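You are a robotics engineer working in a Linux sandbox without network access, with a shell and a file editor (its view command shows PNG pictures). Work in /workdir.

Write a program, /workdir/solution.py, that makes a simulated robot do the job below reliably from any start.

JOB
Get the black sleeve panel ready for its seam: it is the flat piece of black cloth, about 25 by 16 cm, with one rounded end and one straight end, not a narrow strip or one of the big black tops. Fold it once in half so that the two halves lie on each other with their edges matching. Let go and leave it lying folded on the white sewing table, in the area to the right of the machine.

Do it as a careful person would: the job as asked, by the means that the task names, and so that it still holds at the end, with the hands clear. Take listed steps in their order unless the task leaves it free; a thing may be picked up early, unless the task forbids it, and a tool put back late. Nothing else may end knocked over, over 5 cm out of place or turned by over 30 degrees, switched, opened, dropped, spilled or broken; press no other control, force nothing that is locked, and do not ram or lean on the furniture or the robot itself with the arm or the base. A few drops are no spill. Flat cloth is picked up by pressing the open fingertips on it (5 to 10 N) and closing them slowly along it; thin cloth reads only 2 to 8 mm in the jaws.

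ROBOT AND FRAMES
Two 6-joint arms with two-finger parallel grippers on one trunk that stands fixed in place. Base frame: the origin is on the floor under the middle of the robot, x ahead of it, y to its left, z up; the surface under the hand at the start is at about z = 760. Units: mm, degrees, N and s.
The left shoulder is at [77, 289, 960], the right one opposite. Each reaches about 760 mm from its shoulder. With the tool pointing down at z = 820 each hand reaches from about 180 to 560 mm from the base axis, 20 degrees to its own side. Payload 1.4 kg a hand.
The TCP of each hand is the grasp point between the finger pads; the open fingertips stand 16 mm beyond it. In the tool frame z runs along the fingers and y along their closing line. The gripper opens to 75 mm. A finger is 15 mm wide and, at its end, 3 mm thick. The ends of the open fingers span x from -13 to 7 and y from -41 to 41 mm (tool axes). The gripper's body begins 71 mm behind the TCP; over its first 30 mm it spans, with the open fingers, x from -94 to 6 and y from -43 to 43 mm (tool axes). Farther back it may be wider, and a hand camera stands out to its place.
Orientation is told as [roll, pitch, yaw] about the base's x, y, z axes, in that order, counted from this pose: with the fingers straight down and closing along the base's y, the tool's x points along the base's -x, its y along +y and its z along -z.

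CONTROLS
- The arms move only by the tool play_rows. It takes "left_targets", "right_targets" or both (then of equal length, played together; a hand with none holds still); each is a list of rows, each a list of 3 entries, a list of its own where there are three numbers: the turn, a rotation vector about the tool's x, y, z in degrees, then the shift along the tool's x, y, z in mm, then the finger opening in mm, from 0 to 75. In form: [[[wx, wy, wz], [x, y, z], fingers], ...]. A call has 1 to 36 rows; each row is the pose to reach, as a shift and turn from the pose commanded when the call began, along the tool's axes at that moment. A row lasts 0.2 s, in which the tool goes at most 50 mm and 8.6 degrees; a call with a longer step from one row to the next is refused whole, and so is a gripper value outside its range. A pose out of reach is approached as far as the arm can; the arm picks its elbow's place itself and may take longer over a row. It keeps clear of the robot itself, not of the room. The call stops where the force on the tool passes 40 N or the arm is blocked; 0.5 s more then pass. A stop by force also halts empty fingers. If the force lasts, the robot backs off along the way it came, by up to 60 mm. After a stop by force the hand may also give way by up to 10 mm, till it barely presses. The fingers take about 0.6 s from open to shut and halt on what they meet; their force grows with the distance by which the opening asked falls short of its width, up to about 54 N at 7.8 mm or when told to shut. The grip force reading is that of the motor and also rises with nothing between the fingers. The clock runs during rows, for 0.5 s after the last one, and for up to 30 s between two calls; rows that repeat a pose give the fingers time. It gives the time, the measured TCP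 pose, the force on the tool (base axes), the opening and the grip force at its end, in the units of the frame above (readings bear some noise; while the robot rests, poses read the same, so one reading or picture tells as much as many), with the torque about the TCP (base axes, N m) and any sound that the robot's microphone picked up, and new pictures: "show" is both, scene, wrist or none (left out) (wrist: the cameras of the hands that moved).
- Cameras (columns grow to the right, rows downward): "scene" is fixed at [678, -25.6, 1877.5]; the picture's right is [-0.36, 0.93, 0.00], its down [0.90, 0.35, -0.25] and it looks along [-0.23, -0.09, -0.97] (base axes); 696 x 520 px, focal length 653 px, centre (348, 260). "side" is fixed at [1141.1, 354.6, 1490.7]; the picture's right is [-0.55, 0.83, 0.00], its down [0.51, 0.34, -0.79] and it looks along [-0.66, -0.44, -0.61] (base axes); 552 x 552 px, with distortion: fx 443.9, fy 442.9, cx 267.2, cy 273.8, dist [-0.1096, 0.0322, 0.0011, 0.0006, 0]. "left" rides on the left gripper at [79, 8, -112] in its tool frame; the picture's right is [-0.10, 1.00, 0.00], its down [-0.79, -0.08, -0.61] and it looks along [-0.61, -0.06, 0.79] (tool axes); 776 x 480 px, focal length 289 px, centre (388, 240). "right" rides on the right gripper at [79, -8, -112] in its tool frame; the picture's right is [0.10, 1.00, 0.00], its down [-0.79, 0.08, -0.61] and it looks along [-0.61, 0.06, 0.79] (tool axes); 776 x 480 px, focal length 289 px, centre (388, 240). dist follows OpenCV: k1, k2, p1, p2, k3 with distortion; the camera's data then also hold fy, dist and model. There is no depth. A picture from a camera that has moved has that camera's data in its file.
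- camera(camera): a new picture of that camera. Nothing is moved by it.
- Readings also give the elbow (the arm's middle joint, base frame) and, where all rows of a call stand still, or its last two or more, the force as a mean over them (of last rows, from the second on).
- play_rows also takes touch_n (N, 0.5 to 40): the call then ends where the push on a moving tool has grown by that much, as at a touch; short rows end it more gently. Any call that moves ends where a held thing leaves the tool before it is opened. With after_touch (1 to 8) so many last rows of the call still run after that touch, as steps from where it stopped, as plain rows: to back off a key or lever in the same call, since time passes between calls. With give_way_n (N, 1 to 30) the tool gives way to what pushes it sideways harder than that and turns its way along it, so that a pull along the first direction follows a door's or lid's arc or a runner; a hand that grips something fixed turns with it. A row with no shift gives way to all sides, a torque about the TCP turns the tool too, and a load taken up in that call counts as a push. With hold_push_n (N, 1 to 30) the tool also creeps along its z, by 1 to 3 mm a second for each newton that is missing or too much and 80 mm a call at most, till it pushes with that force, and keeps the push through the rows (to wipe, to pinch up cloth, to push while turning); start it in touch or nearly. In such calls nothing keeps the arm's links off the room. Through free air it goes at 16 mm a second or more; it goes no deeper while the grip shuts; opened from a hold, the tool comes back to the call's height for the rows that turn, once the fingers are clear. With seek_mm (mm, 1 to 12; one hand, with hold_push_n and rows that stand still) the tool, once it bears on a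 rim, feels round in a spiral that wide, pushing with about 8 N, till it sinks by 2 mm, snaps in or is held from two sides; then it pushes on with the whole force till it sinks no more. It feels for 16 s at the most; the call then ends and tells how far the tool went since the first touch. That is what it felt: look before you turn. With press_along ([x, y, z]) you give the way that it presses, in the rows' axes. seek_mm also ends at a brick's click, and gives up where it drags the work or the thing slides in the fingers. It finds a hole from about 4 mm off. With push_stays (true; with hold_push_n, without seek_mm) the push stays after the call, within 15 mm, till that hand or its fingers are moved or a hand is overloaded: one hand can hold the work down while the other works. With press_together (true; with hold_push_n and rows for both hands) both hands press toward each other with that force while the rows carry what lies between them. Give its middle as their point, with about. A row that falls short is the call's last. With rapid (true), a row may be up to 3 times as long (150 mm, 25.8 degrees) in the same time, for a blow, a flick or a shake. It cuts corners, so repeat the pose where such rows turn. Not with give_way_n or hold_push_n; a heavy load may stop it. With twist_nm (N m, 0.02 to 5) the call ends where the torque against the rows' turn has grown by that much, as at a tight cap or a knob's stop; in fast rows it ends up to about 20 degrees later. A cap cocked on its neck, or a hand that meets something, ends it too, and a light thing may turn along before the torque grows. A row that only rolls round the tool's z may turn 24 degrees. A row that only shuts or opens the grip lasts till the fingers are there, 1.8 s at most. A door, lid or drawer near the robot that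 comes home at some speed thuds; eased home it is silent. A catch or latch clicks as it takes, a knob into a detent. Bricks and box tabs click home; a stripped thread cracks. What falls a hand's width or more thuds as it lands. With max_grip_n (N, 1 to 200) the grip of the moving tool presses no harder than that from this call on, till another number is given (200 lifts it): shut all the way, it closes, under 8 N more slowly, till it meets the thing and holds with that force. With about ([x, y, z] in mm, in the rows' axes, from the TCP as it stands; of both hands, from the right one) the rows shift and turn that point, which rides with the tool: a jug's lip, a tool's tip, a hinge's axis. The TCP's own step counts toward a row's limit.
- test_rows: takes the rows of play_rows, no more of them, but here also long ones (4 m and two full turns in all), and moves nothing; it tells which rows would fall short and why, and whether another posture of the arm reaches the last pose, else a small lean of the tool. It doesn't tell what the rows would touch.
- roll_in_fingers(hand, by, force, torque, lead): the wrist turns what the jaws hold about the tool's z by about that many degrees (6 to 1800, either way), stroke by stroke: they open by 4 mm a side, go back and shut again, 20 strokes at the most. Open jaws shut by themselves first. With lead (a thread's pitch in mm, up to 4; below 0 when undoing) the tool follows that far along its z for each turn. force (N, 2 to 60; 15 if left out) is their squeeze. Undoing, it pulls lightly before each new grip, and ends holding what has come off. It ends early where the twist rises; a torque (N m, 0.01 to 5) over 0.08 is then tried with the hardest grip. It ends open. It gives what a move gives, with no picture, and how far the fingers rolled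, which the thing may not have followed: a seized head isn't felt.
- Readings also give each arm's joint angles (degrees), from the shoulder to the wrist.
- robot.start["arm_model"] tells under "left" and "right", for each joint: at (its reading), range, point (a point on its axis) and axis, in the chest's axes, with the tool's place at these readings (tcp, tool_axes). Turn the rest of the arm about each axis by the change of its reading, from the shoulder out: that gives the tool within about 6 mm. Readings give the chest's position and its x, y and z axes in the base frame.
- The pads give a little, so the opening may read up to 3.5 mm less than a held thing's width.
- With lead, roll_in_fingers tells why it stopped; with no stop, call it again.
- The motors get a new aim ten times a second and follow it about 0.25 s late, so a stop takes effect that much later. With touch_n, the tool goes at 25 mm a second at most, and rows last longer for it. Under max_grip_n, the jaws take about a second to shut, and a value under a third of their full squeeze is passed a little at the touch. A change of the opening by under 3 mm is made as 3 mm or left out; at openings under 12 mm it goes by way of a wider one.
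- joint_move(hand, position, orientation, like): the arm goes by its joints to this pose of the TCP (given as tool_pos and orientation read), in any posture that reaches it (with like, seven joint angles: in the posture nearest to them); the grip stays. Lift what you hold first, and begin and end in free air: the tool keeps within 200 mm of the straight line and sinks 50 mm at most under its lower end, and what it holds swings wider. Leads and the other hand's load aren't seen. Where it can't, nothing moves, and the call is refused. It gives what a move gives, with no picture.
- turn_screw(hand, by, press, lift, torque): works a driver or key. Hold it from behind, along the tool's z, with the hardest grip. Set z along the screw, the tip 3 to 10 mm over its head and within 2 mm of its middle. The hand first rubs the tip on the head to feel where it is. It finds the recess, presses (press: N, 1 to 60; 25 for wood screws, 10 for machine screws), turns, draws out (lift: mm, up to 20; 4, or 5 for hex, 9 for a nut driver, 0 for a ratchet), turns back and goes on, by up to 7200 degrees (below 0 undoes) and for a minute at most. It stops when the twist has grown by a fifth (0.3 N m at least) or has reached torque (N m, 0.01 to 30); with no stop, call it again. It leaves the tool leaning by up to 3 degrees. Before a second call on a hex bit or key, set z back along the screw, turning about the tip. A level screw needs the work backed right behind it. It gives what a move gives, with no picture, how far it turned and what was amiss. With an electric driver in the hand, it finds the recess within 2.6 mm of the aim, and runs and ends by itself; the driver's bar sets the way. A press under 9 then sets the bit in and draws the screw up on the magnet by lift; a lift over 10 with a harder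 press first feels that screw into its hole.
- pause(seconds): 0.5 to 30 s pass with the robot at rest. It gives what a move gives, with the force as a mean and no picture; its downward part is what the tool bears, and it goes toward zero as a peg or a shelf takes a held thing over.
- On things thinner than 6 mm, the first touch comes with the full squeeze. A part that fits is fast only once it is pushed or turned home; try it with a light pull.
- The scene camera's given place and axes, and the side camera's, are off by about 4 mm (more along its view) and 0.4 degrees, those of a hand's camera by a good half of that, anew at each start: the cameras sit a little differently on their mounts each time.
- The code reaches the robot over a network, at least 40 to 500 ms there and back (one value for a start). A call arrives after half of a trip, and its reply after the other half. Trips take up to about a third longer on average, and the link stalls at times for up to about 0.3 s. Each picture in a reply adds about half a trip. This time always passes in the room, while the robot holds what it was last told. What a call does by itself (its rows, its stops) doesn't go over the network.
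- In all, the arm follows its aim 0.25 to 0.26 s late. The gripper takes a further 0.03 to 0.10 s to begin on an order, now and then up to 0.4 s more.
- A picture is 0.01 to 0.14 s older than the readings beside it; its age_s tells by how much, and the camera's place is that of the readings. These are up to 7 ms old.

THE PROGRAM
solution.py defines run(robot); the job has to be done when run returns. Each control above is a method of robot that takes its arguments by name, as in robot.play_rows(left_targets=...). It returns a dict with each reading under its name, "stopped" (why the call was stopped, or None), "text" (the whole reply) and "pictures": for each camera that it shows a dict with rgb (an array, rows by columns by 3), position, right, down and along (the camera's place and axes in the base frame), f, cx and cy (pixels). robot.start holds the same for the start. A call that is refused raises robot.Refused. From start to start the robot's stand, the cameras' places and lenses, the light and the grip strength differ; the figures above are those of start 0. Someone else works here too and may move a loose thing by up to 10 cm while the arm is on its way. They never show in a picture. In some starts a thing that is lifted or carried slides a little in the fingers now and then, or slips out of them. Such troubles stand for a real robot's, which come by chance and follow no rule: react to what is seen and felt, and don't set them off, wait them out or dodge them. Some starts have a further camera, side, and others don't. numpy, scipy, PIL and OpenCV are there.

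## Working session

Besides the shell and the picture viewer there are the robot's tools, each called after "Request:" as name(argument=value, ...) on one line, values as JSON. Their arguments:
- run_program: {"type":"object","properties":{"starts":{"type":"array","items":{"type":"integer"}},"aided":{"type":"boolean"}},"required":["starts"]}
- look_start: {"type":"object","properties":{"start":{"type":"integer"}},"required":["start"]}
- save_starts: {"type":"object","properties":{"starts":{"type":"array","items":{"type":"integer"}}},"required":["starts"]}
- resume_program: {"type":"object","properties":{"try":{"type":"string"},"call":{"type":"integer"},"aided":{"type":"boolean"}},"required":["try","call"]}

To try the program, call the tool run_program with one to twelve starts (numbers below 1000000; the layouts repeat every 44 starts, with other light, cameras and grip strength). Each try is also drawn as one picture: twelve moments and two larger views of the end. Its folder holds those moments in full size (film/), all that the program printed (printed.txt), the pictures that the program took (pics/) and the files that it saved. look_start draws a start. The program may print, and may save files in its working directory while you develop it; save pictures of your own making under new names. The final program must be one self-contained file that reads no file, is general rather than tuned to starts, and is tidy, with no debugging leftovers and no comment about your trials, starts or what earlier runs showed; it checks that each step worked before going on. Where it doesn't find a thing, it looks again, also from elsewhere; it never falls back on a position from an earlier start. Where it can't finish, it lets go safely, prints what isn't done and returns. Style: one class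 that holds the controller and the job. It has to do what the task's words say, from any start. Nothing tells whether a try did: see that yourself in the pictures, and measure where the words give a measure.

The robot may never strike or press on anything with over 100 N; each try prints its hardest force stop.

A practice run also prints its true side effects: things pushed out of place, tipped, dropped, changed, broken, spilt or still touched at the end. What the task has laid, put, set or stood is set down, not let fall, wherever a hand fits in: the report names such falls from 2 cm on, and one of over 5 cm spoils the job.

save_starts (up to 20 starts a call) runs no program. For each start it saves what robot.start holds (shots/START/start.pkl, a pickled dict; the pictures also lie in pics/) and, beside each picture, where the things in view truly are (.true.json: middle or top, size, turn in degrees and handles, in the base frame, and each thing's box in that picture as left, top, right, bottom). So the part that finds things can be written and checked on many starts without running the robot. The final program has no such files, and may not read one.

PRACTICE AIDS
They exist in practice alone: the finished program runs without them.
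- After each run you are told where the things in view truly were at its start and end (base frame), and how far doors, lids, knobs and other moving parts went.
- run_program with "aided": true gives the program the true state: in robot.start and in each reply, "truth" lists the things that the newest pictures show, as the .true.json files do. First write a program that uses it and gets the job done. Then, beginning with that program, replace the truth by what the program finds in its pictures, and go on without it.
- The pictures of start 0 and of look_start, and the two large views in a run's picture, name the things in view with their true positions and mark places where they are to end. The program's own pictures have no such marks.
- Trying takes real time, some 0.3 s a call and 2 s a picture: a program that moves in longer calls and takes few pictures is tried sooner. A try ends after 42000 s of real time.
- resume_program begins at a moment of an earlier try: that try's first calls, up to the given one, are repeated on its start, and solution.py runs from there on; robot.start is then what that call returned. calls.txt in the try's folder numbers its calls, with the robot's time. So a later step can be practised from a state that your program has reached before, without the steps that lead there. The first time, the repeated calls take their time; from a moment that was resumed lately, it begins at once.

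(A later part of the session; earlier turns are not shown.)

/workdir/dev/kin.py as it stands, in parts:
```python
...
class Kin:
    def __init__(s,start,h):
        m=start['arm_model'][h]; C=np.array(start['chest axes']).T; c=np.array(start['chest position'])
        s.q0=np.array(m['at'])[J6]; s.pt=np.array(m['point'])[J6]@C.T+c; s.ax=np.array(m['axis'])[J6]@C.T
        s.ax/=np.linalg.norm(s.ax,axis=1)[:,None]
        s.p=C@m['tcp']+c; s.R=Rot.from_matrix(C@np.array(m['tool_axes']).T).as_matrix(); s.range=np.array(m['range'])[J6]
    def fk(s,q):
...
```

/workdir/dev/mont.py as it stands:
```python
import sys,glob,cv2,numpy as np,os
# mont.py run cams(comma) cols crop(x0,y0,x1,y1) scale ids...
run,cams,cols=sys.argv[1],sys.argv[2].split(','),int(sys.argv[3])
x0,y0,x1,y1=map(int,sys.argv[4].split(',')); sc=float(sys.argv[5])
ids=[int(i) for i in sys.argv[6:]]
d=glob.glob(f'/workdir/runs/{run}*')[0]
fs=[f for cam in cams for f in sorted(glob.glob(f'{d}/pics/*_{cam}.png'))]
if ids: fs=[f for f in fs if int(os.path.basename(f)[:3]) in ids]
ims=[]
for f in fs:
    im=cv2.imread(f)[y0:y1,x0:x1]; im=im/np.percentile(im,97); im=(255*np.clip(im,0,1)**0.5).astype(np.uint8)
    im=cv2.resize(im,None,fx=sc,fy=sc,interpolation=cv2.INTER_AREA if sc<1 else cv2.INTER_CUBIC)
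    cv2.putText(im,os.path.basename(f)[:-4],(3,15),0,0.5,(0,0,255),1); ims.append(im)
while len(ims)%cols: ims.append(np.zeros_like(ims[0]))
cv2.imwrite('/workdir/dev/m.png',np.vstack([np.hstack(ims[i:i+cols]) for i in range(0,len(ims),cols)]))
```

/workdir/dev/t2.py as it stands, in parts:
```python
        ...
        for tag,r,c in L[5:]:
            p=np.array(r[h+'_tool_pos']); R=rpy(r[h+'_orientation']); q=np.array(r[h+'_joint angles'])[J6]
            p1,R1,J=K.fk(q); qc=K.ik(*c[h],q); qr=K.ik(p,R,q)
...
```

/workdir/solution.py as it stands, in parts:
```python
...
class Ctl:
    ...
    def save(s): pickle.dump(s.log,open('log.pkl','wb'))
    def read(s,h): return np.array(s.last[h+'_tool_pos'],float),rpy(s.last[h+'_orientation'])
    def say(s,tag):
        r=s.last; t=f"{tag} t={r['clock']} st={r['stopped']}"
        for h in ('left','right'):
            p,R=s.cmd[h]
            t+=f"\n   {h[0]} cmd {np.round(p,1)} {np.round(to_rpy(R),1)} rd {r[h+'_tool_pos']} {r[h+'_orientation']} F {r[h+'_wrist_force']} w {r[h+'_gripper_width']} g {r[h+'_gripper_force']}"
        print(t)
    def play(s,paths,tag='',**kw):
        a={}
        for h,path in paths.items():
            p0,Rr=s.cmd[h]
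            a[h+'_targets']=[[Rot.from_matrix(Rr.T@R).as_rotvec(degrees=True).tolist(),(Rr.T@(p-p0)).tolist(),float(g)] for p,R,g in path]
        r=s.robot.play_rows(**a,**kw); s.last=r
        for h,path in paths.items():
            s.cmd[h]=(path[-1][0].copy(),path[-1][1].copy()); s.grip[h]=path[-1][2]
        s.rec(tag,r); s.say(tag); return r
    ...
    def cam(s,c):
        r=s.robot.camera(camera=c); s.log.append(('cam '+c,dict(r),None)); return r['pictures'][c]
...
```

```bash
cd /workdir/dev; cat > core.py <<'E'
import numpy as np, cv2
from scipy import ndimage
from scipy.optimize import least_squares
from scipy.spatial import cKDTree
from scipy.spatial.transform import Rotation as Rot

TABLE=760.
HANDS=('left','right')
DOWN=np.diag([-1.,1.,-1.])
TIP=np.array([4.,0.,16.])
JOINTS=[0,1,3,4,5,6]
FRICTION=np.array([.2,.75,.65,.4,.4,.25])
def rot(v): return Rot.from_rotvec(v,degrees=True).as_matrix()
def rotvec(R): return Rot.from_matrix(R).as_rotvec(degrees=True)
def from_rpy(o): return Rot.from_euler('xyz',o,degrees=True).as_matrix()@DOWN
def unit(v): return np.asarray(v,float)/np.linalg.norm(v)
def project(cam,P):
    d=np.asarray(P,float)-np.asarray(cam['position'])
    z=np.maximum(d@np.asarray(cam['along']),1e-3); x=d@np.asarray(cam['right'])/z; y=d@np.asarray(cam['down'])/z
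    if 'dist' in cam:
        k1,k2,p1,p2,k3=cam['dist']; r2=x*x+y*y; g=1+k1*r2+k2*r2**2+k3*r2**3
        x,y=x*g+2*p1*x*y+p2*(r2+2*x*x), y*g+p1*(r2+2*y*y)+2*p2*x*y
    return np.stack([cam['cx']-.5+cam['f']*x,cam['cy']-.5+cam.get('fy',cam['f'])*y],-1)
def lift(xy,z=TABLE+1):
    xy=np.asarray(xy,float); return np.concatenate([xy,np.full(xy.shape[:-1]+(1,),z)],-1)
def gray(cam): return cam['rgb'].astype(np.float32).mean(2)
def sample(im,uv):
    return ndimage.map_coordinates(im,[uv[...,1],uv[...,0]],order=1,cval=np.nan)
def resample(poly,step=2.):
    q=np.vstack([poly,poly[:1]]); s=np.r_[0,np.cumsum(np.linalg.norm(np.diff(q,axis=0),axis=1))]
    t=np.linspace(0,s[-1],int(s[-1]/step),endpoint=False)
    return np.c_[np.interp(t,s,q[:,0]),np.interp(t,s,q[:,1])]
def area(p): return .5*np.sum(p[:,0]*np.roll(p[:,1],-1)-p[:,1]*np.roll(p[:,0],-1))
def normals(p):
    t=np.roll(p,-2,0)-np.roll(p,2,0); t/=np.linalg.norm(t,axis=1)[:,None]+1e-9; return np.c_[t[:,1],-t[:,0]]
def dark_shapes(cam,box=(180,780,-480,380)):
    X,Y=np.meshgrid(np.arange(box[0],box[1]),np.arange(box[2],box[3]),indexing='ij')
    g=gray(cam); top=sample(g,project(cam,lift(np.stack([X,Y],-1))))
    white=np.nanpercentile(top,70); black=np.nanpercentile(top,2)
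    m=(np.nan_to_num(top,nan=white)<black+.35*(white-black)).astype(np.uint8)
    m=cv2.morphologyEx(m,cv2.MORPH_OPEN,cv2.getStructuringElement(cv2.MORPH_ELLIPSE,(11,11)))
    out=[]
    for c in cv2.findContours(m,cv2.RETR_EXTERNAL,cv2.CHAIN_APPROX_NONE)[0]:
        p=c[:,0,::-1].astype(float)+[box[0],box[2]]
        if abs(area(p))<6000: continue
        if area(p)<0: p=p[::-1]
        p=resample(ndimage.gaussian_filter1d(p,2,axis=0,mode='wrap'))
        n=normals(p); t=np.arange(-8,8.01,.25)
        prof=sample(g,project(cam,lift(p[:,None]+t[None,:,None]*n[:,None])))
        prof=np.nan_to_num(prof,nan=white)
        lo,hi=prof[:,:6].mean(1),prof[:,-6:].mean(1)
        frac=np.clip((prof-lo[:,None])/np.maximum(hi-lo,1)[:,None]*5-2,0,1)
        off=t[-1]+.125-frac.sum(1)*.25
        off=np.where(hi-lo>.3*(white-black),off,0)
        out.append(resample(ndimage.gaussian_filter1d(p+np.clip(off,-5,5)[:,None]*n,.8,axis=0,mode='wrap')))
    return out
def sym_axis(p):
    c=cv2.moments(p.astype(np.float32)); o=np.array([c['m10'],c['m01']])/c['m00']
    a=.5*np.arctan2(2*c['mu11'],c['mu20']-c['mu02']); tree=cKDTree(resample(p,.5))
    def res(x):
        v=np.array([-np.sin(x[0]),np.cos(x[0])]); q=p-2*np.outer((p-o)@v-x[1],v); return tree.query(q)[0]
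    r=least_squares(res,[a,0],x_scale=[.01,1],loss='soft_l1')
    u=np.array([np.cos(r.x[0]),np.sin(r.x[0])]); v=np.array([-u[1],u[0]]); o=o+r.x[1]*v
    s=(p-o)@u; w=np.abs((p-o)@v)
    if w[s>s.max()-15].max()>w[s<s.min()+15].max(): u=-u
    return o,u,np.sqrt(np.mean(r.fun**2))
def moved(cam,R,t):
    c=dict(cam); c['position']=R@cam['position']+t
    for k in ('right','down','along'): c[k]=R@cam[k]
    return c
def finger_mask(cam,p,R,w,grow=7):
    m=np.zeros(cam['rgb'].shape[:2],np.uint8)
    for s in (-1,1):
        q=np.array([(7,w/2,16),(7,w/2+3,16),(-13,w/2,16),(-94,w/2,-71),(6,w/2+28,-55),(6,w/2+28,-75),(6,w/2,-75)])*[1,s,1]
        cv2.fillConvexPoly(m,cv2.convexHull(project(cam,p+q@R.T).astype(np.int32)),1)
    q=np.array([(x,y,z) for x in (6,-20) for y in (-50,50) for z in (-58,-120)])
    cv2.fillConvexPoly(m,cv2.convexHull(project(cam,p+q@R.T).astype(np.int32)),1)
    return cv2.dilate(m,np.ones((2*grow+1,2*grow+1),np.uint8))>0
def edge_points(cam,hide):
    g=cv2.GaussianBlur(gray(cam),(0,0),1.)
    lo=cv2.erode(g,np.ones((9,9),np.uint8)); hi=cv2.dilate(g,np.ones((9,9),np.uint8))
    gx=cv2.Sobel(g,cv2.CV_32F,1,0)/8; gy=cv2.Sobel(g,cv2.CV_32F,0,1)/8; mag=np.hypot(gx,gy)+1e-6
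    d=((lo+hi)/2-g)/mag
    ok=(lo<.42*hi)&(hi>.5*np.percentile(g,75))&(np.abs(d)<.55)&(mag>.1*(hi-lo))&~hide
    ok[:5]=ok[-5:]=False; ok[:,:5]=ok[:,-5:]=False
    v,u=np.nonzero(ok); n=np.c_[gx[ok],gy[ok]]/mag[ok][:,None]
    return np.c_[u,v]+n*d[ok][:,None],n
def align(views,pixels,x0,cov,gates):
    """views: [(edges, edge normals, hidden)]; pixels(x)-> per view (uv, uv of outward-shifted points)"""
    x=x0.copy(); prior=np.linalg.inv(cov)
    for gate in np.repeat(gates,2):
        pairs=[]; seen=0
        for (E,N,hide),(uv,out) in zip(views,pixels(x)):
            H,W=hide.shape
            t=np.gradient(uv,axis=0); n=np.c_[t[:,1],-t[:,0]]; n/=np.linalg.norm(n,axis=1)[:,None]+1e-9
            n*=np.sign(np.sum(n*(out-uv),1))[:,None]
            vis=(uv[:,0]>6)&(uv[:,0]<W-7)&(uv[:,1]>6)&(uv[:,1]<H-7)
            vis[vis]=~hide[uv[vis,1].astype(int),uv[vis,0].astype(int)]
            if len(E)==0: return None
            d,j=cKDTree(np.c_[E,N*gate*1.5]).query(np.c_[uv,n*gate*1.5]); ok=vis&(d<gate*1.3)
            pairs.append((ok,E[j[ok]],N[j[ok]])); seen+=vis.sum()
        f=lambda x: np.concatenate([np.sum((uv[ok]-e)*n,1) for (uv,_),(ok,e,n) in zip(pixels(x),pairs)])
        r=f(x)
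        if len(r)<20: return None
        J=np.stack([(f(x+dx)-r)/1e-3 for dx in np.eye(len(x))*1e-3],1)
        s=max(gate/3,.7); wt=1/(1+(r/s)**2)/s**2/6
        A=J.T@(J*wt[:,None])
        x=x+np.linalg.solve(A+prior,-J.T@(wt*r)-prior@(x-x0))
    return dict(x=x,info=A,n=len(r),share=len(r)/seen,rms=float(np.sqrt(np.mean(f(x)**2))))

class Arm:
    def __init__(s,start,h):
        s.name=h
        m=start['arm_model'][h]; C=np.array(start['chest axes']).T; c=np.array(start['chest position'])
        s.q0=np.array(m['at'])[JOINTS]; s.pt=np.array(m['point'])[JOINTS]@C.T+c; s.ax=np.array(m['axis'])[JOINTS]@C.T
        s.ax/=np.linalg.norm(s.ax,axis=1)[:,None]
        s.p0=C@m['tcp']+c; s.R0=Rot.from_matrix(C@np.array(m['tool_axes']).T).as_matrix(); s.range=np.array(m['range'])[JOINTS]
        s.theta=np.zeros(18); s.cov=np.diag(np.r_[[2.2]*6,8,8,4,2,2,2,.4,.4,.4,.6,.6,.6]**2)
        s.update(start); s.cmd=(s.p,s.R); s.grip=75.
    def update(s,r):
        h=s.name; s.p=np.array(r[h+'_tool_pos'],float); s.R=from_rpy(r[h+'_orientation']); s.q=np.array(r[h+'_joint angles'])[JOINTS]
        s.width=r[h+'_gripper_width']; s.force=np.array(r.get(h+'_mean force',r[h+'_wrist_force']))
    def fk(s,q):
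        R=np.eye(3); t=np.zeros(3); A=[];P=[]
        for a,p,d in zip(s.ax,s.pt,q-s.q0):
            A.append(R@a); P.append(R@p+t)
            D=rot(a*d); t=t+R@(p-D@p); R=R@D
        p=R@s.p0+t; A=np.array(A)
        return p,R@s.R0,np.vstack([A.T,np.radians(np.cross(A,p-np.array(P))).T])
    def ik(s,p,R,q=None):
        q=np.array(s.q if q is None else q,float)
        for i in range(40):
            p1,R1,J=s.fk(q); e=np.r_[rotvec(R@R1.T),p-p1]
            if np.abs(e).max()<1e-2: break
            d=np.linalg.solve(J.T@J+1e-2*np.eye(6),J.T@e); q=np.clip(q+d/max(1,np.abs(d).max()/15),*s.range.T)
        return q,np.abs(e).max()
    def basis(s,q):
        p,R,J=s.fk(q); Z=np.zeros((3,3)); I=np.eye(3)
        turn=np.vstack([I,np.radians(np.cross(I,p-s.pt[0])).T])
        sag=J[:,1:4]*J[5,1:4]/np.radians(400)
        return np.hstack([J,np.vstack([Z,I]),np.vstack([Z,R]),turn,sag])
    def true(s):
        x=s.basis(s.q)@s.theta; R=rot(x[:3])@s.R
        return s.p+x[3:]+R@TIP,R
    def joints_for(s,tip,R,q=None):
        p=tip-R@TIP; x=np.zeros(6)
        for i in range(3):
            q,miss=s.ik(p-x[3:],rot(-x[:3])@R,q); x=s.basis(q)@s.theta
        return q,miss
    def camera(s,cam,x=None):
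        x=s.basis(s.q)@s.theta if x is None else x
        D=rot(x[:3]); return moved(cam,D,s.p-D@s.p+x[3:])
    def view(s,cam):
        hide=finger_mask(cam,s.p,s.R,s.width); return (*edge_points(cam,hide),hide)
    def calibrate(s,cam,outline):
        H=s.basis(s.q); x0=H@s.theta; noise=np.diag(np.r_[[.15]*3,[.7]*3]**2); cov=H@s.cov@H.T+noise
        P=lift(outline); Pn=lift(outline+normals(outline))
        def pixels(x):
            c=s.camera(cam,x); return [(project(c,P),project(c,Pn))]
        wide=np.sqrt(np.trace(cov[3:,3:]))>8
        f=align([s.view(cam)],pixels,x0,cov,[60,40,25,15,8,4,2.5,2] if wide else [15,8,4,2.5,2])
        if f is None or f['share']<.85 or f['rms']>.6: return False,f
        d=f['x']-x0; f['d']=d
        gain=s.cov@H.T@np.linalg.inv(cov); post=np.linalg.inv(f['info']+np.linalg.inv(cov))
        s.theta=s.theta+gain@d; s.cov=s.cov-gain@(cov-post)@gain.T
        return True,f

class Ctl:
    def __init__(s,robot):
        s.robot=robot; s.last=robot.start; s.arms={h:Arm(robot.start,h) for h in HANDS}
    def note(s,*a): pass
    def record(s,tag): pass
    def play(s,paths,tag='',**kw):
        a={}
        for h,path in paths.items():
            p0,R0=s.arms[h].cmd
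            a[h+'_targets']=[[rotvec(R0.T@R).tolist(),(R0.T@(p-p0)).tolist(),float(g)] for p,R,g in path]
        r=s.robot.play_rows(**a,**kw); s.last=r
        for h,path in paths.items():
            s.arms[h].cmd=path[-1][:2]; s.arms[h].grip=path[-1][2]
        for arm in s.arms.values(): arm.update(r)
        s.record(tag); return r
    def follow(s,routes,step=30,turn=7,hold=1,grip=None,tag='',**kw):
        """routes: hand -> list of (tip, R) in true coordinates"""
        cmds={}
        for h,route in routes.items():
            arm=s.arms[h]; q=arm.q; cmds[h]=[arm.cmd]
            for tip,R in route:
                q1,miss=arm.joints_for(np.asarray(tip,float),R,q)
                if miss>1: s.note('MISS',h,miss)
                cmds[h].append(arm.fk(q1+FRICTION*np.clip((q1-q)/.4,-1,1))[:2]); q=q1
        return s.stream(cmds,step,turn,hold,grip,tag,**kw)
    def stream(s,cmds,step=30,turn=7,hold=1,grip=None,tag='',**kw):
        paths={h:[] for h in cmds}
        for k in range(1,len(next(iter(cmds.values())))):
            n=max(max(np.linalg.norm(c[k][0]-c[k-1][0])/step,np.linalg.norm(rotvec(c[k-1][1].T@c[k][1]))/turn) for c in cmds.values())
            n=max(1,int(np.ceil(n)))
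            for h,c in cmds.items():
                (p0,R0),(p1,R1)=c[k-1],c[k]; w=rotvec(R0.T@R1); g=s.arms[h].grip if grip is None else grip
                paths[h]+=[(p0+(p1-p0)*i/n,R0@rot(w*i/n),g) for i in range(1,n+1)]
        for h in paths: paths[h]+=paths[h][-1:]*hold
        n=len(next(iter(paths.values())))
        for i in range(0,n,36):
            r=s.play({h:p[i:i+36] for h,p in paths.items()},tag=tag,**(kw if i+36>=n else {}))
        return r
    def go(s,goals,**kw): return s.follow({h:[g] for h,g in goals.items()},**kw)
    def settle(s,goals,tol=1.5,rounds=4,zw=.4,tag='settle'):
        for i in range(rounds):
            cmds={}
            for h,(tip,R) in goals.items():
                arm=s.arms[h]; t,Rn=arm.true()
                if np.linalg.norm((t-tip)*[1,1,zw])<tol and np.linalg.norm(rotvec(Rn@R.T))<1: continue
                q,_=arm.joints_for(tip,R); qc,_=arm.ik(*arm.cmd); e=q-arm.q; lag=qc-arm.q
                sg=np.sign(e); push=np.where(np.abs(e)>.08,sg*np.maximum(sg*lag,FRICTION*.8),lag-e)
                cmds[h]=[arm.cmd,arm.fk(q+push)[:2]]
            if not cmds: return True
            s.stream(cmds,hold=0,tag=tag)
        return False
E
cat > devlog.py <<'E'
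import pickle,os,json,traceback
np.set_printoptions(precision=1,suppress=True,linewidth=220)
class Dev:
    def note(s,*a):
        print(*a,file=s._f(),flush=True)
    def _f(s):
        if not hasattr(s,'_fh'): s._fh=open('notes.txt','w'); s._log=[]
        return s._fh
    def record(s,tag):
        s._f(); r=s.last
        s._log.append((tag,dict(r),{h:dict(cmd=a.cmd,theta=a.theta.copy(),cov=a.cov.copy()) for h,a in s.arms.items()}))
        t=f"#{len(s._log)} {tag} t={r['clock']} {r['stopped'] or ''}"
        for h,a in s.arms.items():
            tip,R=a.true(); t+=f" |{h[0]} {tip} tilt {np.degrees(np.arcsin(R[2,1])):.1f} lagz {a.p[2]-a.cmd[0][2]:.1f} Fz {a.force[2]:.1f} w {a.width}"
        p=[x for x in r.get('truth',[]) if 'sleeve' in x['name']]
        if p and r.get('pictures'): t+=f"\n      {np.array(p[0]['own_corners']).astype(int).tolist()} top {p[0]['top_z']} open {p[0]['lies_open']}"
        s.note(t)
    def dump(s):
        pickle.dump((s.robot.start,s._log,getattr(s,'keep',{})),open('log.pkl','wb'))
START=int(os.path.basename(os.getcwd()).split('start')[-1].split('_')[0]) if 'start' in os.getcwd() else 0
E
cat > e3.py <<'E'
def orient(h,out,lean,tip=0.,axis=None,roll=0.):
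    """out: horizontal unit vector along which the jaws close"""
    side=np.array([-out[1],out[0],0.])*(1 if h=='left' else -1)   # camera side
    z=np.array([0,0,-1.]); R=np.c_[side,np.cross(z,side),z]@rot([0,-lean,0])
    R=rot(np.array([-out[1],out[0],0])*roll)@R
    return rot(np.r_[axis,0]*-tip)@R if tip else R
class Job(Dev,Ctl):
    def park(s,**kw):
        return s.go({'right':(np.array([290,-310,900.]),from_rpy([0,0,50])),'left':(np.array([290,310,900.]),from_rpy([0,0,-50]))},step=40,tag='park',**kw)
    def cal(s,r,P):
        for h,a in s.arms.items():
            ok,f=a.calibrate(r['pictures'][h],P); s.note('  cal',h,ok,*([] if f is None else [f['n'],round(f['share'],2),round(f['rms'],2),f.get('d')]))
    def run(s,d=12,gap=8,lean=25,tip=35,press=8,apex=.7,ang=(15,15),inset=(8,14),roll=0,short=0,zrel=5,slide=0):
        r=s.park(show='scene',grip=d+gap)
        P=[p for p in dark_shapes(r['pictures']['scene']) if 25000<area(p)<38000][0]; o,u,e=sym_axis(P); v=np.array([u[1],-u[0]]); s.keep={'P':P}
        U,V=(P-o)@u,(P-o)@v; N=normals(P)
        far=V>0
        iS=np.argmax(np.where(far,V+.35*U,-1e9)); 
        us={'left':U[iS]-inset[0],'right':U.min()+inset[1]+6}
        edge={h:P[np.argmin(np.where(far&(N@v>.5),np.abs(U-us[h]),1e9))] for h in HANDS}
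        out={'left':v*np.cos(np.radians(ang[0]))+u*np.sin(np.radians(ang[0])),'right':v*np.cos(np.radians(ang[1]))-u*np.sin(np.radians(ang[1]))}
        grab={h:edge[h]+out[h]*(gap-d)/2 for h in HANDS}
        Rg={h:orient(h,out[h],lean,roll=roll) for h in HANDS}
        Rr={h:orient(h,v,lean,tip,u) for h in HANDS}
        mirror=lambda p:p-2*((p-o)@v)*v
        s.note('edge',edge,'o',o)
        sgn={'left':1,'right':-1}
        r=s.go({h:(lift(o+u*(us[h]+sgn[h]*45),TABLE+110),orient(h,out[h],lean)) for h in HANDS},tag='view',show='wrist'); s.cal(r,P)
        r=s.go({h:(lift(mirror(edge[h])+sgn[h]*10*u,TABLE+45),Rr[h]) for h in HANDS},tag='rehearse',show='wrist'); s.cal(r,P)
        r=s.go({h:(lift(grab[h],TABLE+45),Rg[h]) for h in HANDS},tag='over',show='wrist'); s.cal(r,P)
        G={h:(lift(grab[h],TABLE+10),Rg[h]) for h in HANDS}
        s.go(G,step=15,tag='hover'); s.settle(G)
        s.go({h:(lift(grab[h],TABLE-1),Rg[h]) for h in HANDS},step=5,tag='touch')
        r=s.stream({h:[a.cmd,(a.cmd[0]-[0,0,press+a.true()[0][2]-TABLE-1],a.cmd[1])] for h,a in s.arms.items()},step=4,hold=2,tag='press',show='wrist')
        gs=np.r_[np.arange(d+gap-4,9,-4),0,0]
        r=s.play({h:[(a.cmd[0]-np.r_[out[h],0]*slide*(d+gap-g)/2,a.cmd[1],g) for g in gs] for h,a in s.arms.items()},tag='close',show='wrist')
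        now={h:a.true()[0] for h,a in s.arms.items()}
        r=s.go({h:(lift(now[h][:2]-6*v,TABLE+15),Rg[h]) for h in HANDS},step=6,tag='lift',show='wrist')
        # where has the lying half gone?
        near=(V<-5)|((V<25)&(U<U.min()+10)); k=np.roll(np.arange(len(P)),-np.argmax(V)); k=k[near[k]]
        def where(r):
            cams=[a.camera(r['pictures'][h]) for h,a in s.arms.items()]; views=[a.view(r['pictures'][h]) for h,a in s.arms.items()]
            def pixels(x):
                D=rot([0,0,x[0]])[:2,:2]; A=lift((P[k]-o)@D.T+o+x[1:]); B=lift((P[k]+N[k]-o)@D.T+o+x[1:])
                return [(project(c,A),project(c,B)) for c in cams]
            f=align(views,pixels,np.zeros(3),np.diag([5.,15,15])**2,[40,25,15,8,4,3])
            s.note('  where',f and (f['x'],f['n'],round(f['share'],2),round(f['rms'],2))); return f['x']
        x=where(r); D=rot([0,0,x[0]])[:2,:2]; tf=lambda p:(p-o)@D.T+o+x[1:]
        def arc(t):
            res={}
            for h in HANDS:
                a=now[h][:2]-6*v; b=tf(mirror(edge[h]-out[h]*short)); rad=np.linalg.norm(a-b)/2
                z=15+(zrel-15)*t+(apex*rad-(15+zrel)/2)*np.sin(np.pi*t)**1.0
                res[h]=(lift(a+(b-a)*t,TABLE+z),Rg[h]@rot(rotvec(Rg[h].T@Rr[h])*min(1,t*1.3)))
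            return res
        for ts in ([.1,.2,.3,.4,.5],[.6,.7,.8]):
            r=s.follow({h:[arc(t)[h] for t in ts] for h in HANDS},step=10,tag='carry',show='wrist')
        x=where(r); D=rot([0,0,x[0]])[:2,:2]
        r=s.follow({h:[arc(t)[h] for t in (.9,1)] for h in HANDS},step=6,tag='lay'); s.settle(arc(1),rounds=2)
        s.note('goal',{h:arc(1)[h][0] for h in HANDS})
        r=s.stream({h:[a.cmd,a.cmd] for h,a in s.arms.items()},tag='laid',show='wrist')
        r=s.stream({h:[a.cmd,a.cmd] for h,a in s.arms.items()},grip=14,hold=2,tag='open',show='wrist')
        now={h:a.true() for h,a in s.arms.items()}
        r=s.follow({h:[(now[h][0]+np.r_[-v*15,8],Rr[h]),(now[h][0]+np.r_[-v*30+sgn[h]*u*10,40],Rr[h])] for h in HANDS},step=8,tag='back',show='wrist')
        r=s.go({h:(lift(o-30*v+u*(us[h]+sgn[h]*25),TABLE+70),orient(h,out[h],15)) for h in HANDS},grip=60,tag='view',show='wrist')
        s.park(show='scene')
def run(robot):
    j=Job(robot)
    try: j.run(**CFG[START])
    except Exception: traceback.print_exc()
    j.dump()
E
cat > mk.sh <<'E'
#!/bin/bash
# mk.sh experiment.py 'CFG literal'
cd /workdir/dev; (cat core.py devlog.py $1; echo "CFG=$2") > ../solution.py; python3 -m py_compile ../solution.py; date
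E
chmod +x mk.sh; ./mk.sh e3.py '{0:dict(),1:dict(d=20)}'
```

```text
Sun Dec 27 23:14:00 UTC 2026
```

Request:
run_program(starts=[0,1], aided=true)

```text
start 0: the program ran to its end; ended at 45 s after 21 calls; force stops 0; side effects: none; picture: runs/005_start0/film.png
truly, at the start (base frame, mm): cut sleeve panel middle [430.0, -70.0, 761.0], its own corners [[364.0, -182.0, 761.0], [495.0, -181.0, 761.0], [509.0, -7.0, 761.0], [356.0, 0.0, 761.0]], 100% lying open; sewing table wing top [570.0, -70.0, 760.0], turned -90.0 degrees; feather trim middle [438.0, 230.0, 761.0], its own corners [[420.0, 359.0, 761.0], [420.0, 101.0, 761.0], [450.0, 99.0, 761.0], [450.0, 361.0, 761.0]], 100% lying open; feather trim middle [508.0, 225.0, 761.0], its own corners [[495.0, 351.0, 761.0], [500.0, 98.0, 761.0], [530.0, 102.0, 761.0], [525.0, 349.0, 761.0]], 100% lying open; handwheel middle [515.0, 408.0, 910.0], turned to 0.0 degrees (shut 0.0, open 360.0); lint brush middle [630.0, 157.0, 765.0], turned -82.0 degrees; empty bobbin middle [594.0, 330.0, 768.0], turned -90.0 degrees; bobbin middle [624.0, 296.0, 768.0], turned -90.0 degrees; bobbin tray middle [610.0, 330.0, 767.0], turned -90.0 degrees; empty bobbin middle [594.0, 364.0, 768.0], turned -90.0 degrees; reverse lever middle [431.0, 500.0, 816.0], turned to -0.0 degrees (shut 0.0, open 24.0); bobbin middle [627.0, 360.0, 768.0], turned -90.0 degrees
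truly, at the end (base frame, mm): cut sleeve panel middle [376.0, -96.0, 763.0], its own corners [[277.0, -169.0, 761.0], [330.0, -173.0, 772.0], [417.0, -40.0, 762.0], [363.0, -8.0, 761.0]], 74% lying open; sewing table wing top [570.0, -70.0, 760.0], turned -90.0 degrees; feather trim middle [438.0, 230.0, 761.0], its own corners [[420.0, 359.0, 761.0], [420.0, 101.0, 761.0], [450.0, 99.0, 761.0], [450.0, 361.0, 761.0]], 100% lying open; handwheel middle [515.0, 408.0, 910.0], turned to 0.0 degrees (shut 0.0, open 360.0); reverse lever middle [431.0, 500.0, 816.0], turned to -0.0 degrees (shut 0.0, open 24.0); feather trim middle [508.0, 225.0, 761.0], its own corners [[495.0, 351.0, 761.0], [500.0, 98.0, 761.0], [530.0, 102.0, 761.0], [525.0, 349.0, 761.0]], 100% lying open; empty bobbin middle [594.0, 330.0, 768.0], turned -90.0 degrees; iron heat dial middle [575.0, -470.0, 848.0], turned to 0.0 degrees (shut 0.0, open 270.0); empty bobbin middle [594.0, 364.0, 768.0], turned -90.0 degrees; iron middle [560.0, -470.0, 845.0], turned 0.0 degrees; bobbin tray middle [610.0, 330.0, 767.0], turned -90.0 degrees; silicone iron rest middle [560.0, -470.0, 764.0], turned -90.0 degrees; bobbin middle [624.0, 296.0, 768.0], turned -90.0 degrees; bobbin middle [627.0, 360.0, 768.0], turned -90.0 degrees; iron cord middle [621.0, -376.0, 769.0]; lint brush middle [630.0, 157.0, 765.0], turned -82.0 degrees
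truly, parts that move: handwheel turns from 0 (shut) to 360 (open) degrees: 0 at the start, 0 to 0 on the way, 0 at the end; reverse lever turns from 0 (shut) to 24 (open) degrees: -0 at the start, -0 to -0 on the way, -0 at the end; iron heat dial turns from 0 (shut) to 270 (open) degrees: 0 at the start, 0 to 0 on the way, 0 at the end; side table isolator turns from 0 (shut) to 90 (open) degrees: 90 at the start, 90 to 90 on the way, 90 at the end

start 1: the program ran to its end; ended at 54 s after 22 calls; force stops 0; side effects: none; picture: runs/005_start1/film.png
truly, at the start (base frame, mm): cut sleeve panel middle [480.0, -20.0, 761.0], its own corners [[414.0, -132.0, 761.0], [545.0, -131.0, 761.0], [559.0, 43.0, 761.0], [406.0, 50.0, 761.0]], 100% lying open; sewing table wing top [620.0, -20.0, 760.0], turned -90.0 degrees; feather trim middle [488.0, 280.0, 761.0], its own corners [[470.0, 409.0, 761.0], [470.0, 151.0, 761.0], [500.0, 149.0, 761.0], [500.0, 411.0, 761.0]], 100% lying open; feather trim middle [558.0, 275.0, 761.0], its own corners [[545.0, 401.0, 761.0], [550.0, 148.0, 761.0], [580.0, 152.0, 761.0], [575.0, 399.0, 761.0]], 100% lying open; handwheel middle [565.0, 458.0, 910.0], turned to 0.0 degrees (shut 0.0, open 360.0); iron heat dial middle [625.0, -420.0, 848.0], turned to 0.0 degrees (shut 0.0, open 270.0); iron cord middle [671.0, -326.0, 769.0]
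truly, at the end (base frame, mm): cut sleeve panel middle [369.0, -31.0, 761.0], its own corners [[284.0, -126.0, 761.0], [399.0, -143.0, 763.0], [456.0, 8.0, 761.0], [313.0, 54.0, 761.0]], 100% lying open; sewing table wing top [620.0, -20.0, 760.0], turned -90.0 degrees; feather trim middle [488.0, 280.0, 761.0], its own corners [[470.0, 409.0, 761.0], [470.0, 151.0, 761.0], [500.0, 149.0, 761.0], [500.0, 411.0, 761.0]], 100% lying open; feather trim middle [558.0, 275.0, 761.0], its own corners [[545.0, 401.0, 761.0], [550.0, 148.0, 761.0], [580.0, 152.0, 761.0], [575.0, 399.0, 761.0]], 100% lying open; handwheel middle [565.0, 458.0, 910.0], turned to 0.0 degrees (shut 0.0, open 360.0); reverse lever middle [481.0, 550.0, 816.0], turned to -0.0 degrees (shut 0.0, open 24.0); iron heat dial middle [625.0, -420.0, 848.0], turned to 0.0 degrees (shut 0.0, open 270.0); silicone iron rest middle [610.0, -420.0, 764.0], turned -90.0 degrees; iron middle [610.0, -420.0, 845.0], turned 0.0 degrees; empty bobbin middle [644.0, 380.0, 768.0], turned -90.0 degrees; empty bobbin middle [644.0, 414.0, 768.0], turned -90.0 degrees; bobbin tray middle [660.0, 380.0, 767.0], turned -90.0 degrees; bobbin middle [674.0, 346.0, 768.0], turned -90.0 degrees; iron cord middle [671.0, -326.0, 769.0]; bobbin middle [677.0, 410.0, 768.0], turned -90.0 degrees; lint brush middle [680.0, 207.0, 765.0], turned -82.0 degrees
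truly, parts that move: handwheel turns from 0 (shut) to 360 (open) degrees: 0 at the start, 0 to 0 on the way, 0 at the end; iron heat dial turns from 0 (shut) to 270 (open) degrees: 0 at the start, 0 to 0 on the way, 0 at the end; reverse lever turns from 0 (shut) to 24 (open) degrees: -0 at the start, -0 to -0 on the way, -0 at the end; stitch length dial turns from -90 (shut) to 90 (open) degrees: 0 at the start, 0 to 0 on the way, 0 at the end; side table isolator turns from 0 (shut) to 90 (open) degrees: 90 at the start, 90 to 90 on the way, 90 at the end
```

```bash
cd /workdir; cut -c1-200 runs/005_start0/notes.txt; cat runs/005_start0/printed.txt; grep -A2 'close\|lift\|press\|carry' runs/005_start1/notes.txt | cut -c1-200; ls runs/005_start0/pics | grep right.png | tr '\n' ' '; python3 dev/mont.py 005_start0 right,left 4 140,0,640,330 0.8 $(ls runs/005_start0/pics | grep right.png | tail -9 | head -8 | cut -c1-3 | sed 's/^0*//')
```

```text
#1 park t=2.4  |l [289.1 311.6 898.8] tilt 0.1 lagz -1.1 Fz 0.1 w 19.8 |r [ 288.9 -310.   899.7] tilt -0.4 lagz -0.6 Fz 0.8 w 20.5
      [[364, -182, 761], [495, -181, 761], [509, -7, 761], [356, 0, 761]] top 761.0 open 1.0
edge {'left': array([508.9, -21. ]), 'right': array([ 497. , -174.6])} o [430.7 -78.5]
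#2 view t=5.5  |l [430.6  22.4 870.3] tilt -0.3 lagz 2.3 Fz -1.0 w 19.8 |r [ 431.6 -219.3  869. ] tilt -0.2 lagz 0.3 Fz -0.7 w 20.5
      [[364, -182, 761], [495, -181, 761], [509, -7, 761], [356, 0, 761]] top 761.0 open 1.0
  cal left True 273 1.0 0.17 [ 0.9 -0.8  0.9  1.4 -7.4 -2.8]
  cal right True 236 1.0 0.15 [-2.5 -4.   2.2  4.4 -4.5  3.3]
#3 rehearse t=7.6  |l [352.  -11.9 806. ] tilt 34.8 lagz -2.0 Fz -1.1 w 19.8 |r [ 365.1 -184.9  806.1] tilt -35.2 lagz -0.7 Fz -0.3 w 20.5
      [[364, -182, 761], [495, -181, 761], [509, -7, 761], [356, 0, 761]] top 761.0 open 1.0
  cal left True 209 1.0 0.19 [ 0.3  0.2 -0.2  1.8 -0.6 -1.5]
  cal right True 225 1.0 0.19 [ 0.2 -0.1 -0.  -2.5  0.6  2.8]
#4 over t=9.7  |l [506.6 -22.8 806.2] tilt -0.2 lagz 4.8 Fz 0.7 w 19.8 |r [ 494.4 -174.7  804.5] tilt -0.1 lagz 2.1 Fz 0.5 w 20.5
      [[364, -182, 761], [495, -181, 761], [509, -7, 761], [356, 0, 761]] top 761.0 open 1.0
  cal left True 221 1.0 0.23 [-0.  -0.2 -0.  -0.2 -0.9 -0.7]
  cal right True 252 1.0 0.25 [-0.  -0.1  0.3 -0.7  1.8 -0.5]
#5 hover t=11.2  |l [506.1 -20.5 768.7] tilt -0.1 lagz 8.5 Fz 2.7 w 19.8 |r [ 491.7 -175.3  766.6] tilt 0.5 lagz 4.8 Fz 2.1 w 20.5
#6 settle t=12.0  |l [506.  -20.7 768.6] tilt -0.1 lagz 8.4 Fz 1.4 w 19.8 |r [ 496.2 -173.4  768.1] tilt -0.3 lagz -9.2 Fz -0.9 w 20.5
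#7 settle t=12.7  |l [505.9 -20.7 768.6] tilt -0.1 lagz 8.4 Fz 1.2 w 19.8 |r [ 496.3 -173.3  770.2] tilt -0.3 lagz -8.6 Fz -1.7 w 20.5
#8 touch t=14.7  |l [507.3 -22.  759.8] tilt 0.2 lagz 10.5 Fz 3.0 w 19.8 |r [ 496.  -174.3  762.1] tilt -0.3 lagz 11.0 Fz 3.8 w 20.5
#9 press t=16.3  |l [509.3 -23.9 759.4] tilt 0.6 lagz 16.9 Fz 4.5 w 19.8 |r [ 498.6 -172.6  761.9] tilt -0.8 lagz 19.7 Fz 7.6 w 20.5
      [[367, -181, 761], [498, -179, 761], [513, -10, 761], [360, 1, 761]] top 762.0 open 1.0
#10 close t=22.6  |l [509.9 -25.2 759.2] tilt 0.6 lagz 16.7 Fz 3.7 w 1.6 |r [ 500.1 -171.4  761.4] tilt -0.9 lagz 19.2 Fz 6.9 w 2.0
      [[380, -184, 761], [503, -174, 760], [517, -12, 760], [370, -2, 761]] top 768.0 open 1.0
#11 lift t=25.1  |l [503.5 -24.3 773.2] tilt -0.4 lagz -11.5 Fz -2.3 w 0.0 |r [ 493.9 -171.4  775.4] tilt 0.1 lagz -7.6 Fz -2.7 w 2.0
      [[373, -184, 761], [495, -173, 767], [517, -11, 761], [366, -2, 761]] top 780.0 open 1.0
  where (array([-0.8,  8.7, -2.7]), 338, np.float64(0.97), 1.44)
#12 carry t=28.0  |l [432.5 -22.3 806.3] tilt 22.4 lagz -6.6 Fz -2.1 w 0.0 |r [ 430.6 -175.4  801.9] tilt -22.4 lagz -2.9 Fz -1.4 w 2.0
      [[340, -179, 761], [437, -177, 798], [511, -38, 780], [372, 1, 761]] top 807.0 open 0.91
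#13 carry t=30.2  |l [389.1 -19.7 786.6] tilt 34.4 lagz -0.2 Fz 0.1 w 0.0 |r [ 392.4 -177.2  782.8] tilt -34.1 lagz 3.0 Fz 2.4 w 2.0
      [[329, -176, 761], [398, -176, 786], [439, -22, 764], [373, 1, 761]] top 789.0 open 0.78
  where (array([-15.9,  -6.9, -17.4]), 156, np.float64(0.96), 0.6)
#14 lay t=33.9  |l [362.1 -16.3 761.7] tilt 34.8 lagz 3.8 Fz 3.2 w 0.0 |r [ 333.4 -171.6  763.6] tilt -35.4 lagz 3.4 Fz 2.7 w 2.0
#15 settle t=34.8  |l [364.5 -21.  764.5] tilt 34.6 lagz -6.0 Fz -0.4 w 0.0 |r [ 333.4 -171.6  763.5] tilt -35.4 lagz 3.3 Fz 2.4 w 2.0
#16 settle t=35.5  |l [364.4 -19.7 765.2] tilt 35.0 lagz -4.8 Fz -3.8 w 0.0 |r [ 333.3 -171.6  763.5] tilt -35.4 lagz 3.3 Fz 2.8 w 2.0
goal {'left': array([364.2, -19.3, 765. ]), 'right': array([ 333.8, -170.4,  765. ])}
#17 laid t=36.5  |l [364.  -20.  765.1] tilt 35.0 lagz -4.9 Fz -2.2 w 0.0 |r [ 333.3 -171.6  763.5] tilt -35.4 lagz 3.3 Fz 2.2 w 2.0
      [[287, -170, 761], [340, -170, 767], [411, -31, 762], [364, -6, 761]] top 775.0 open 0.7
#18 open t=37.9  |l [364.  -20.  765.2] tilt 35.0 lagz -4.8 Fz -2.5 w 14.0 |r [ 337. -170.  767.] tilt -36.2 lagz 6.4 Fz 1.0 w 13.8
      [[285, -168, 761], [339, -171, 771], [420, -34, 762], [365, -5, 761]] top 777.0 open 0.74
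#19 back t=40.3  |l [332.2  -8.3 803.9] tilt 34.7 lagz -2.2 Fz -1.7 w 14.0 |r [ 306.9 -180.9  807.2] tilt -35.0 lagz 1.2 Fz -1.5 w 13.9
      [[277, -169, 761], [330, -173, 772], [417, -40, 762], [363, -8, 761]] top 777.0 open 0.74
#20 view t=42.4  |l [401.    5.3 830.1] tilt -0.0 lagz 2.8 Fz -0.3 w 59.5 |r [ 399.9 -200.   829.2] tilt 0.3 lagz 1.0 Fz 1.5 w 60.2
      [[277, -169, 761], [330, -173, 772], [417, -40, 762], [363, -8, 761]] top 777.0 open 0.74
#21 park t=45.0  |l [289.6 310.2 899.5] tilt -0.2 lagz -1.2 Fz 1.6 w 59.5 |r [ 286.8 -309.5  901.5] tilt 0.1 lagz 0.6 Fz 1.0 w 60.2
      [[277, -169, 761], [330, -173, 772], [417, -40, 762], [363, -8, 761]] top 777.0 open 0.74
#10 press t=17.8  |l [562.5  23.7 769. ] tilt 1.5 lagz 24.8 Fz 4.9 w 27.7 |r [ 544.2 -120.4  759.1] tilt -0.6 lagz 16.1 Fz 4.7 w 28.5
      [[417, -130, 761], [548, -130, 761], [566, 39, 761], [415, 52, 761]] top 763.0 open 1.0
#11 close t=29.7  |l [565.7  20.4 768.2] tilt 2.0 lagz 23.7 Fz 4.8 w 1.5 |r [ 544.9 -119.1  759. ] tilt -0.5 lagz 16.0 Fz 4.2 w 2.3
      [[431, -127, 761], [543, -126, 760], [582, 34, 765], [437, 56, 761]] top 771.0 open 1.0
MISS left 1.3672178977483636
#12 lift t=32.1  |l [560.   21.5 769.9] tilt 1.2 lagz -0.7 Fz 0.0 w 0.0 |r [ 538.2 -120.   774.8] tilt 0.1 lagz -9.4 Fz -1.0 w 2.3
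      [[426, -127, 761], [536, -127, 772], [585, 32, 761], [435, 55, 761]] top 783.0 open 1.0
  where (array([-4.9, 20.9,  0.6]), 158, np.float64(0.49), 0.71)
#13 carry t=35.3  |l [519.4   5.8 849.1] tilt 30.2 lagz 36.5 Fz 3.5 w 0.0 |r [ 477.  -109.2  796.2] tilt -21.6 lagz -4.8 Fz -1.5 w 2.3
      [[386, -136, 761], [474, -113, 795], [474, 55, 780], [335, 39, 761]] top 805.0 open 0.9
#14 carry t=37.5  |l [447.7  38.1 783.7] tilt 34.6 lagz -7.5 Fz -1.7 w 0.0 |r [ 448.9 -116.5  781.4] tilt -34.7 lagz 1.2 Fz 0.1 w 2.3
      [[343, -136, 761], [448, -122, 782], [475, 38, 761], [325, 45, 761]] top 790.0 open 0.97
  where (array([ -0.4, -37. ,  -2.1]), 34, np.float64(0.19), 1.62)
000_right.png 002_right.png 003_right.png 005_right.png 011_right.png 012_right.png 014_right.png 015_right.png 017_right.png 022_right.png 023_right.png 024_right.png 026_right.png 
```

View /workdir/dev/m.png

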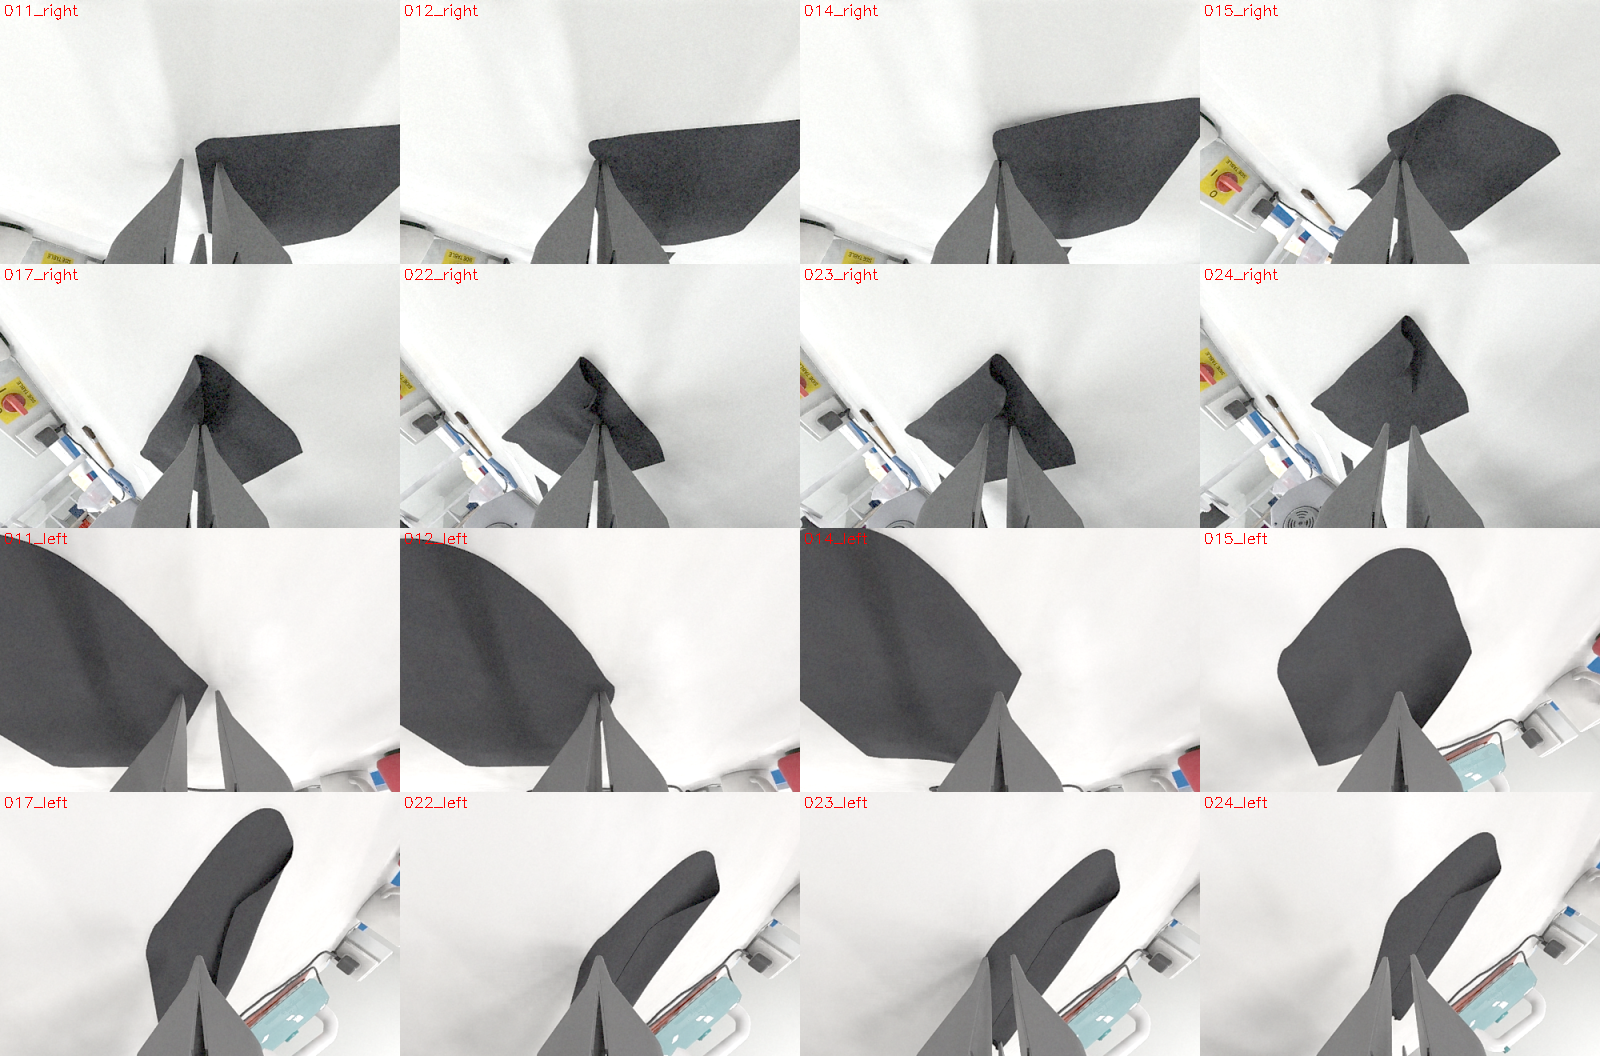

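```bash
cd /workdir/dev; cat > t3.py <<'E'
import pickle
exec(open('core.py').read())
np.set_printoptions(precision=2,suppress=True,linewidth=200)
for run in ('005_start0','005_start1'):
    st,L,keep=pickle.load(open(f'../runs/{run}/log.pkl','rb'))
    for h in HANDS:
        a=Arm(st,h); X=[];Y=[]
        for tag,r,A in L:
            a.update(r); q,_=a.ik(a.p,a.R); qc,m=a.ik(*A[h]['cmd'])
            if m>1 or np.abs(qc-q).max()>5: continue
            J=a.fk(q)[2]; tau=J[:3].T@np.array(r[h+'_torque'])+np.degrees(J[3:]).T@a.force/1000
            X.append(np.radians(q-qc)); Y.append(tau)
        X,Y=np.array(X),np.array(Y)
        k=(X*Y).sum(0)/(X*X).sum(0); print(run,h,len(X),'k',k,'res',np.std(Y-X*k,0),'tau sd',Y.std(0),'|lag| med',np.degrees(np.median(np.abs(X),0)))
E
python3 t3.py; ls -l --time-style=full-iso ../runs/005_start*/log.pkl ../runs/005_start*/solution.py
```

```text
005_start0 left 21 k [19.69 46.86 89.63 -3.49  4.9   1.73] res [0.22 0.73 0.78 0.71 0.14 0.1 ] tau sd [0.23 1.03 1.13 0.71 0.14 0.1 ] |lag| med [0.17 0.78 0.5  0.36 0.38 0.24]
005_start0 right 21 k [72.17 53.88 82.75  7.49 -7.17  2.05] res [0.22 0.62 0.53 0.62 0.18 0.11] tau sd [0.36 0.98 0.97 0.63 0.18 0.11] |lag| med [0.15 0.55 0.46 0.61 0.24 0.25]
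005_start1 left 19 k [13.68 23.55 -1.11  7.    8.56  5.32] res [0.24 0.63 1.11 1.01 0.13 0.14] tau sd [0.24 0.73 1.11 1.04 0.15 0.14] |lag| med [0.17 0.61 0.52 0.75 0.48 0.17]
005_start1 right 22 k [ 37.3   23.26  97.28 -42.23   2.79   8.02] res [0.31 0.75 0.86 0.81 0.13 0.12] tau sd [0.35 0.84 1.24 0.85 0.13 0.13] |lag| med [0.21 0.72 0.36 0.28 0.31 0.33]
-rw-r--r-- 1 agent agent 33480502 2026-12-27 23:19:24.756970962 +0000 ../runs/005_start0/log.pkl
-rw-r--r-- 1 agent agent    17909 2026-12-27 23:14:34.008937608 +0000 ../runs/005_start0/solution.py
-rw-r--r-- 1 agent agent 33487989 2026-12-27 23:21:18.028975739 +0000 ../runs/005_start1/log.pkl
-rw-r--r-- 1 agent agent    17909 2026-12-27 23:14:33.850061544 +0000 ../runs/005_start1/solution.py
```

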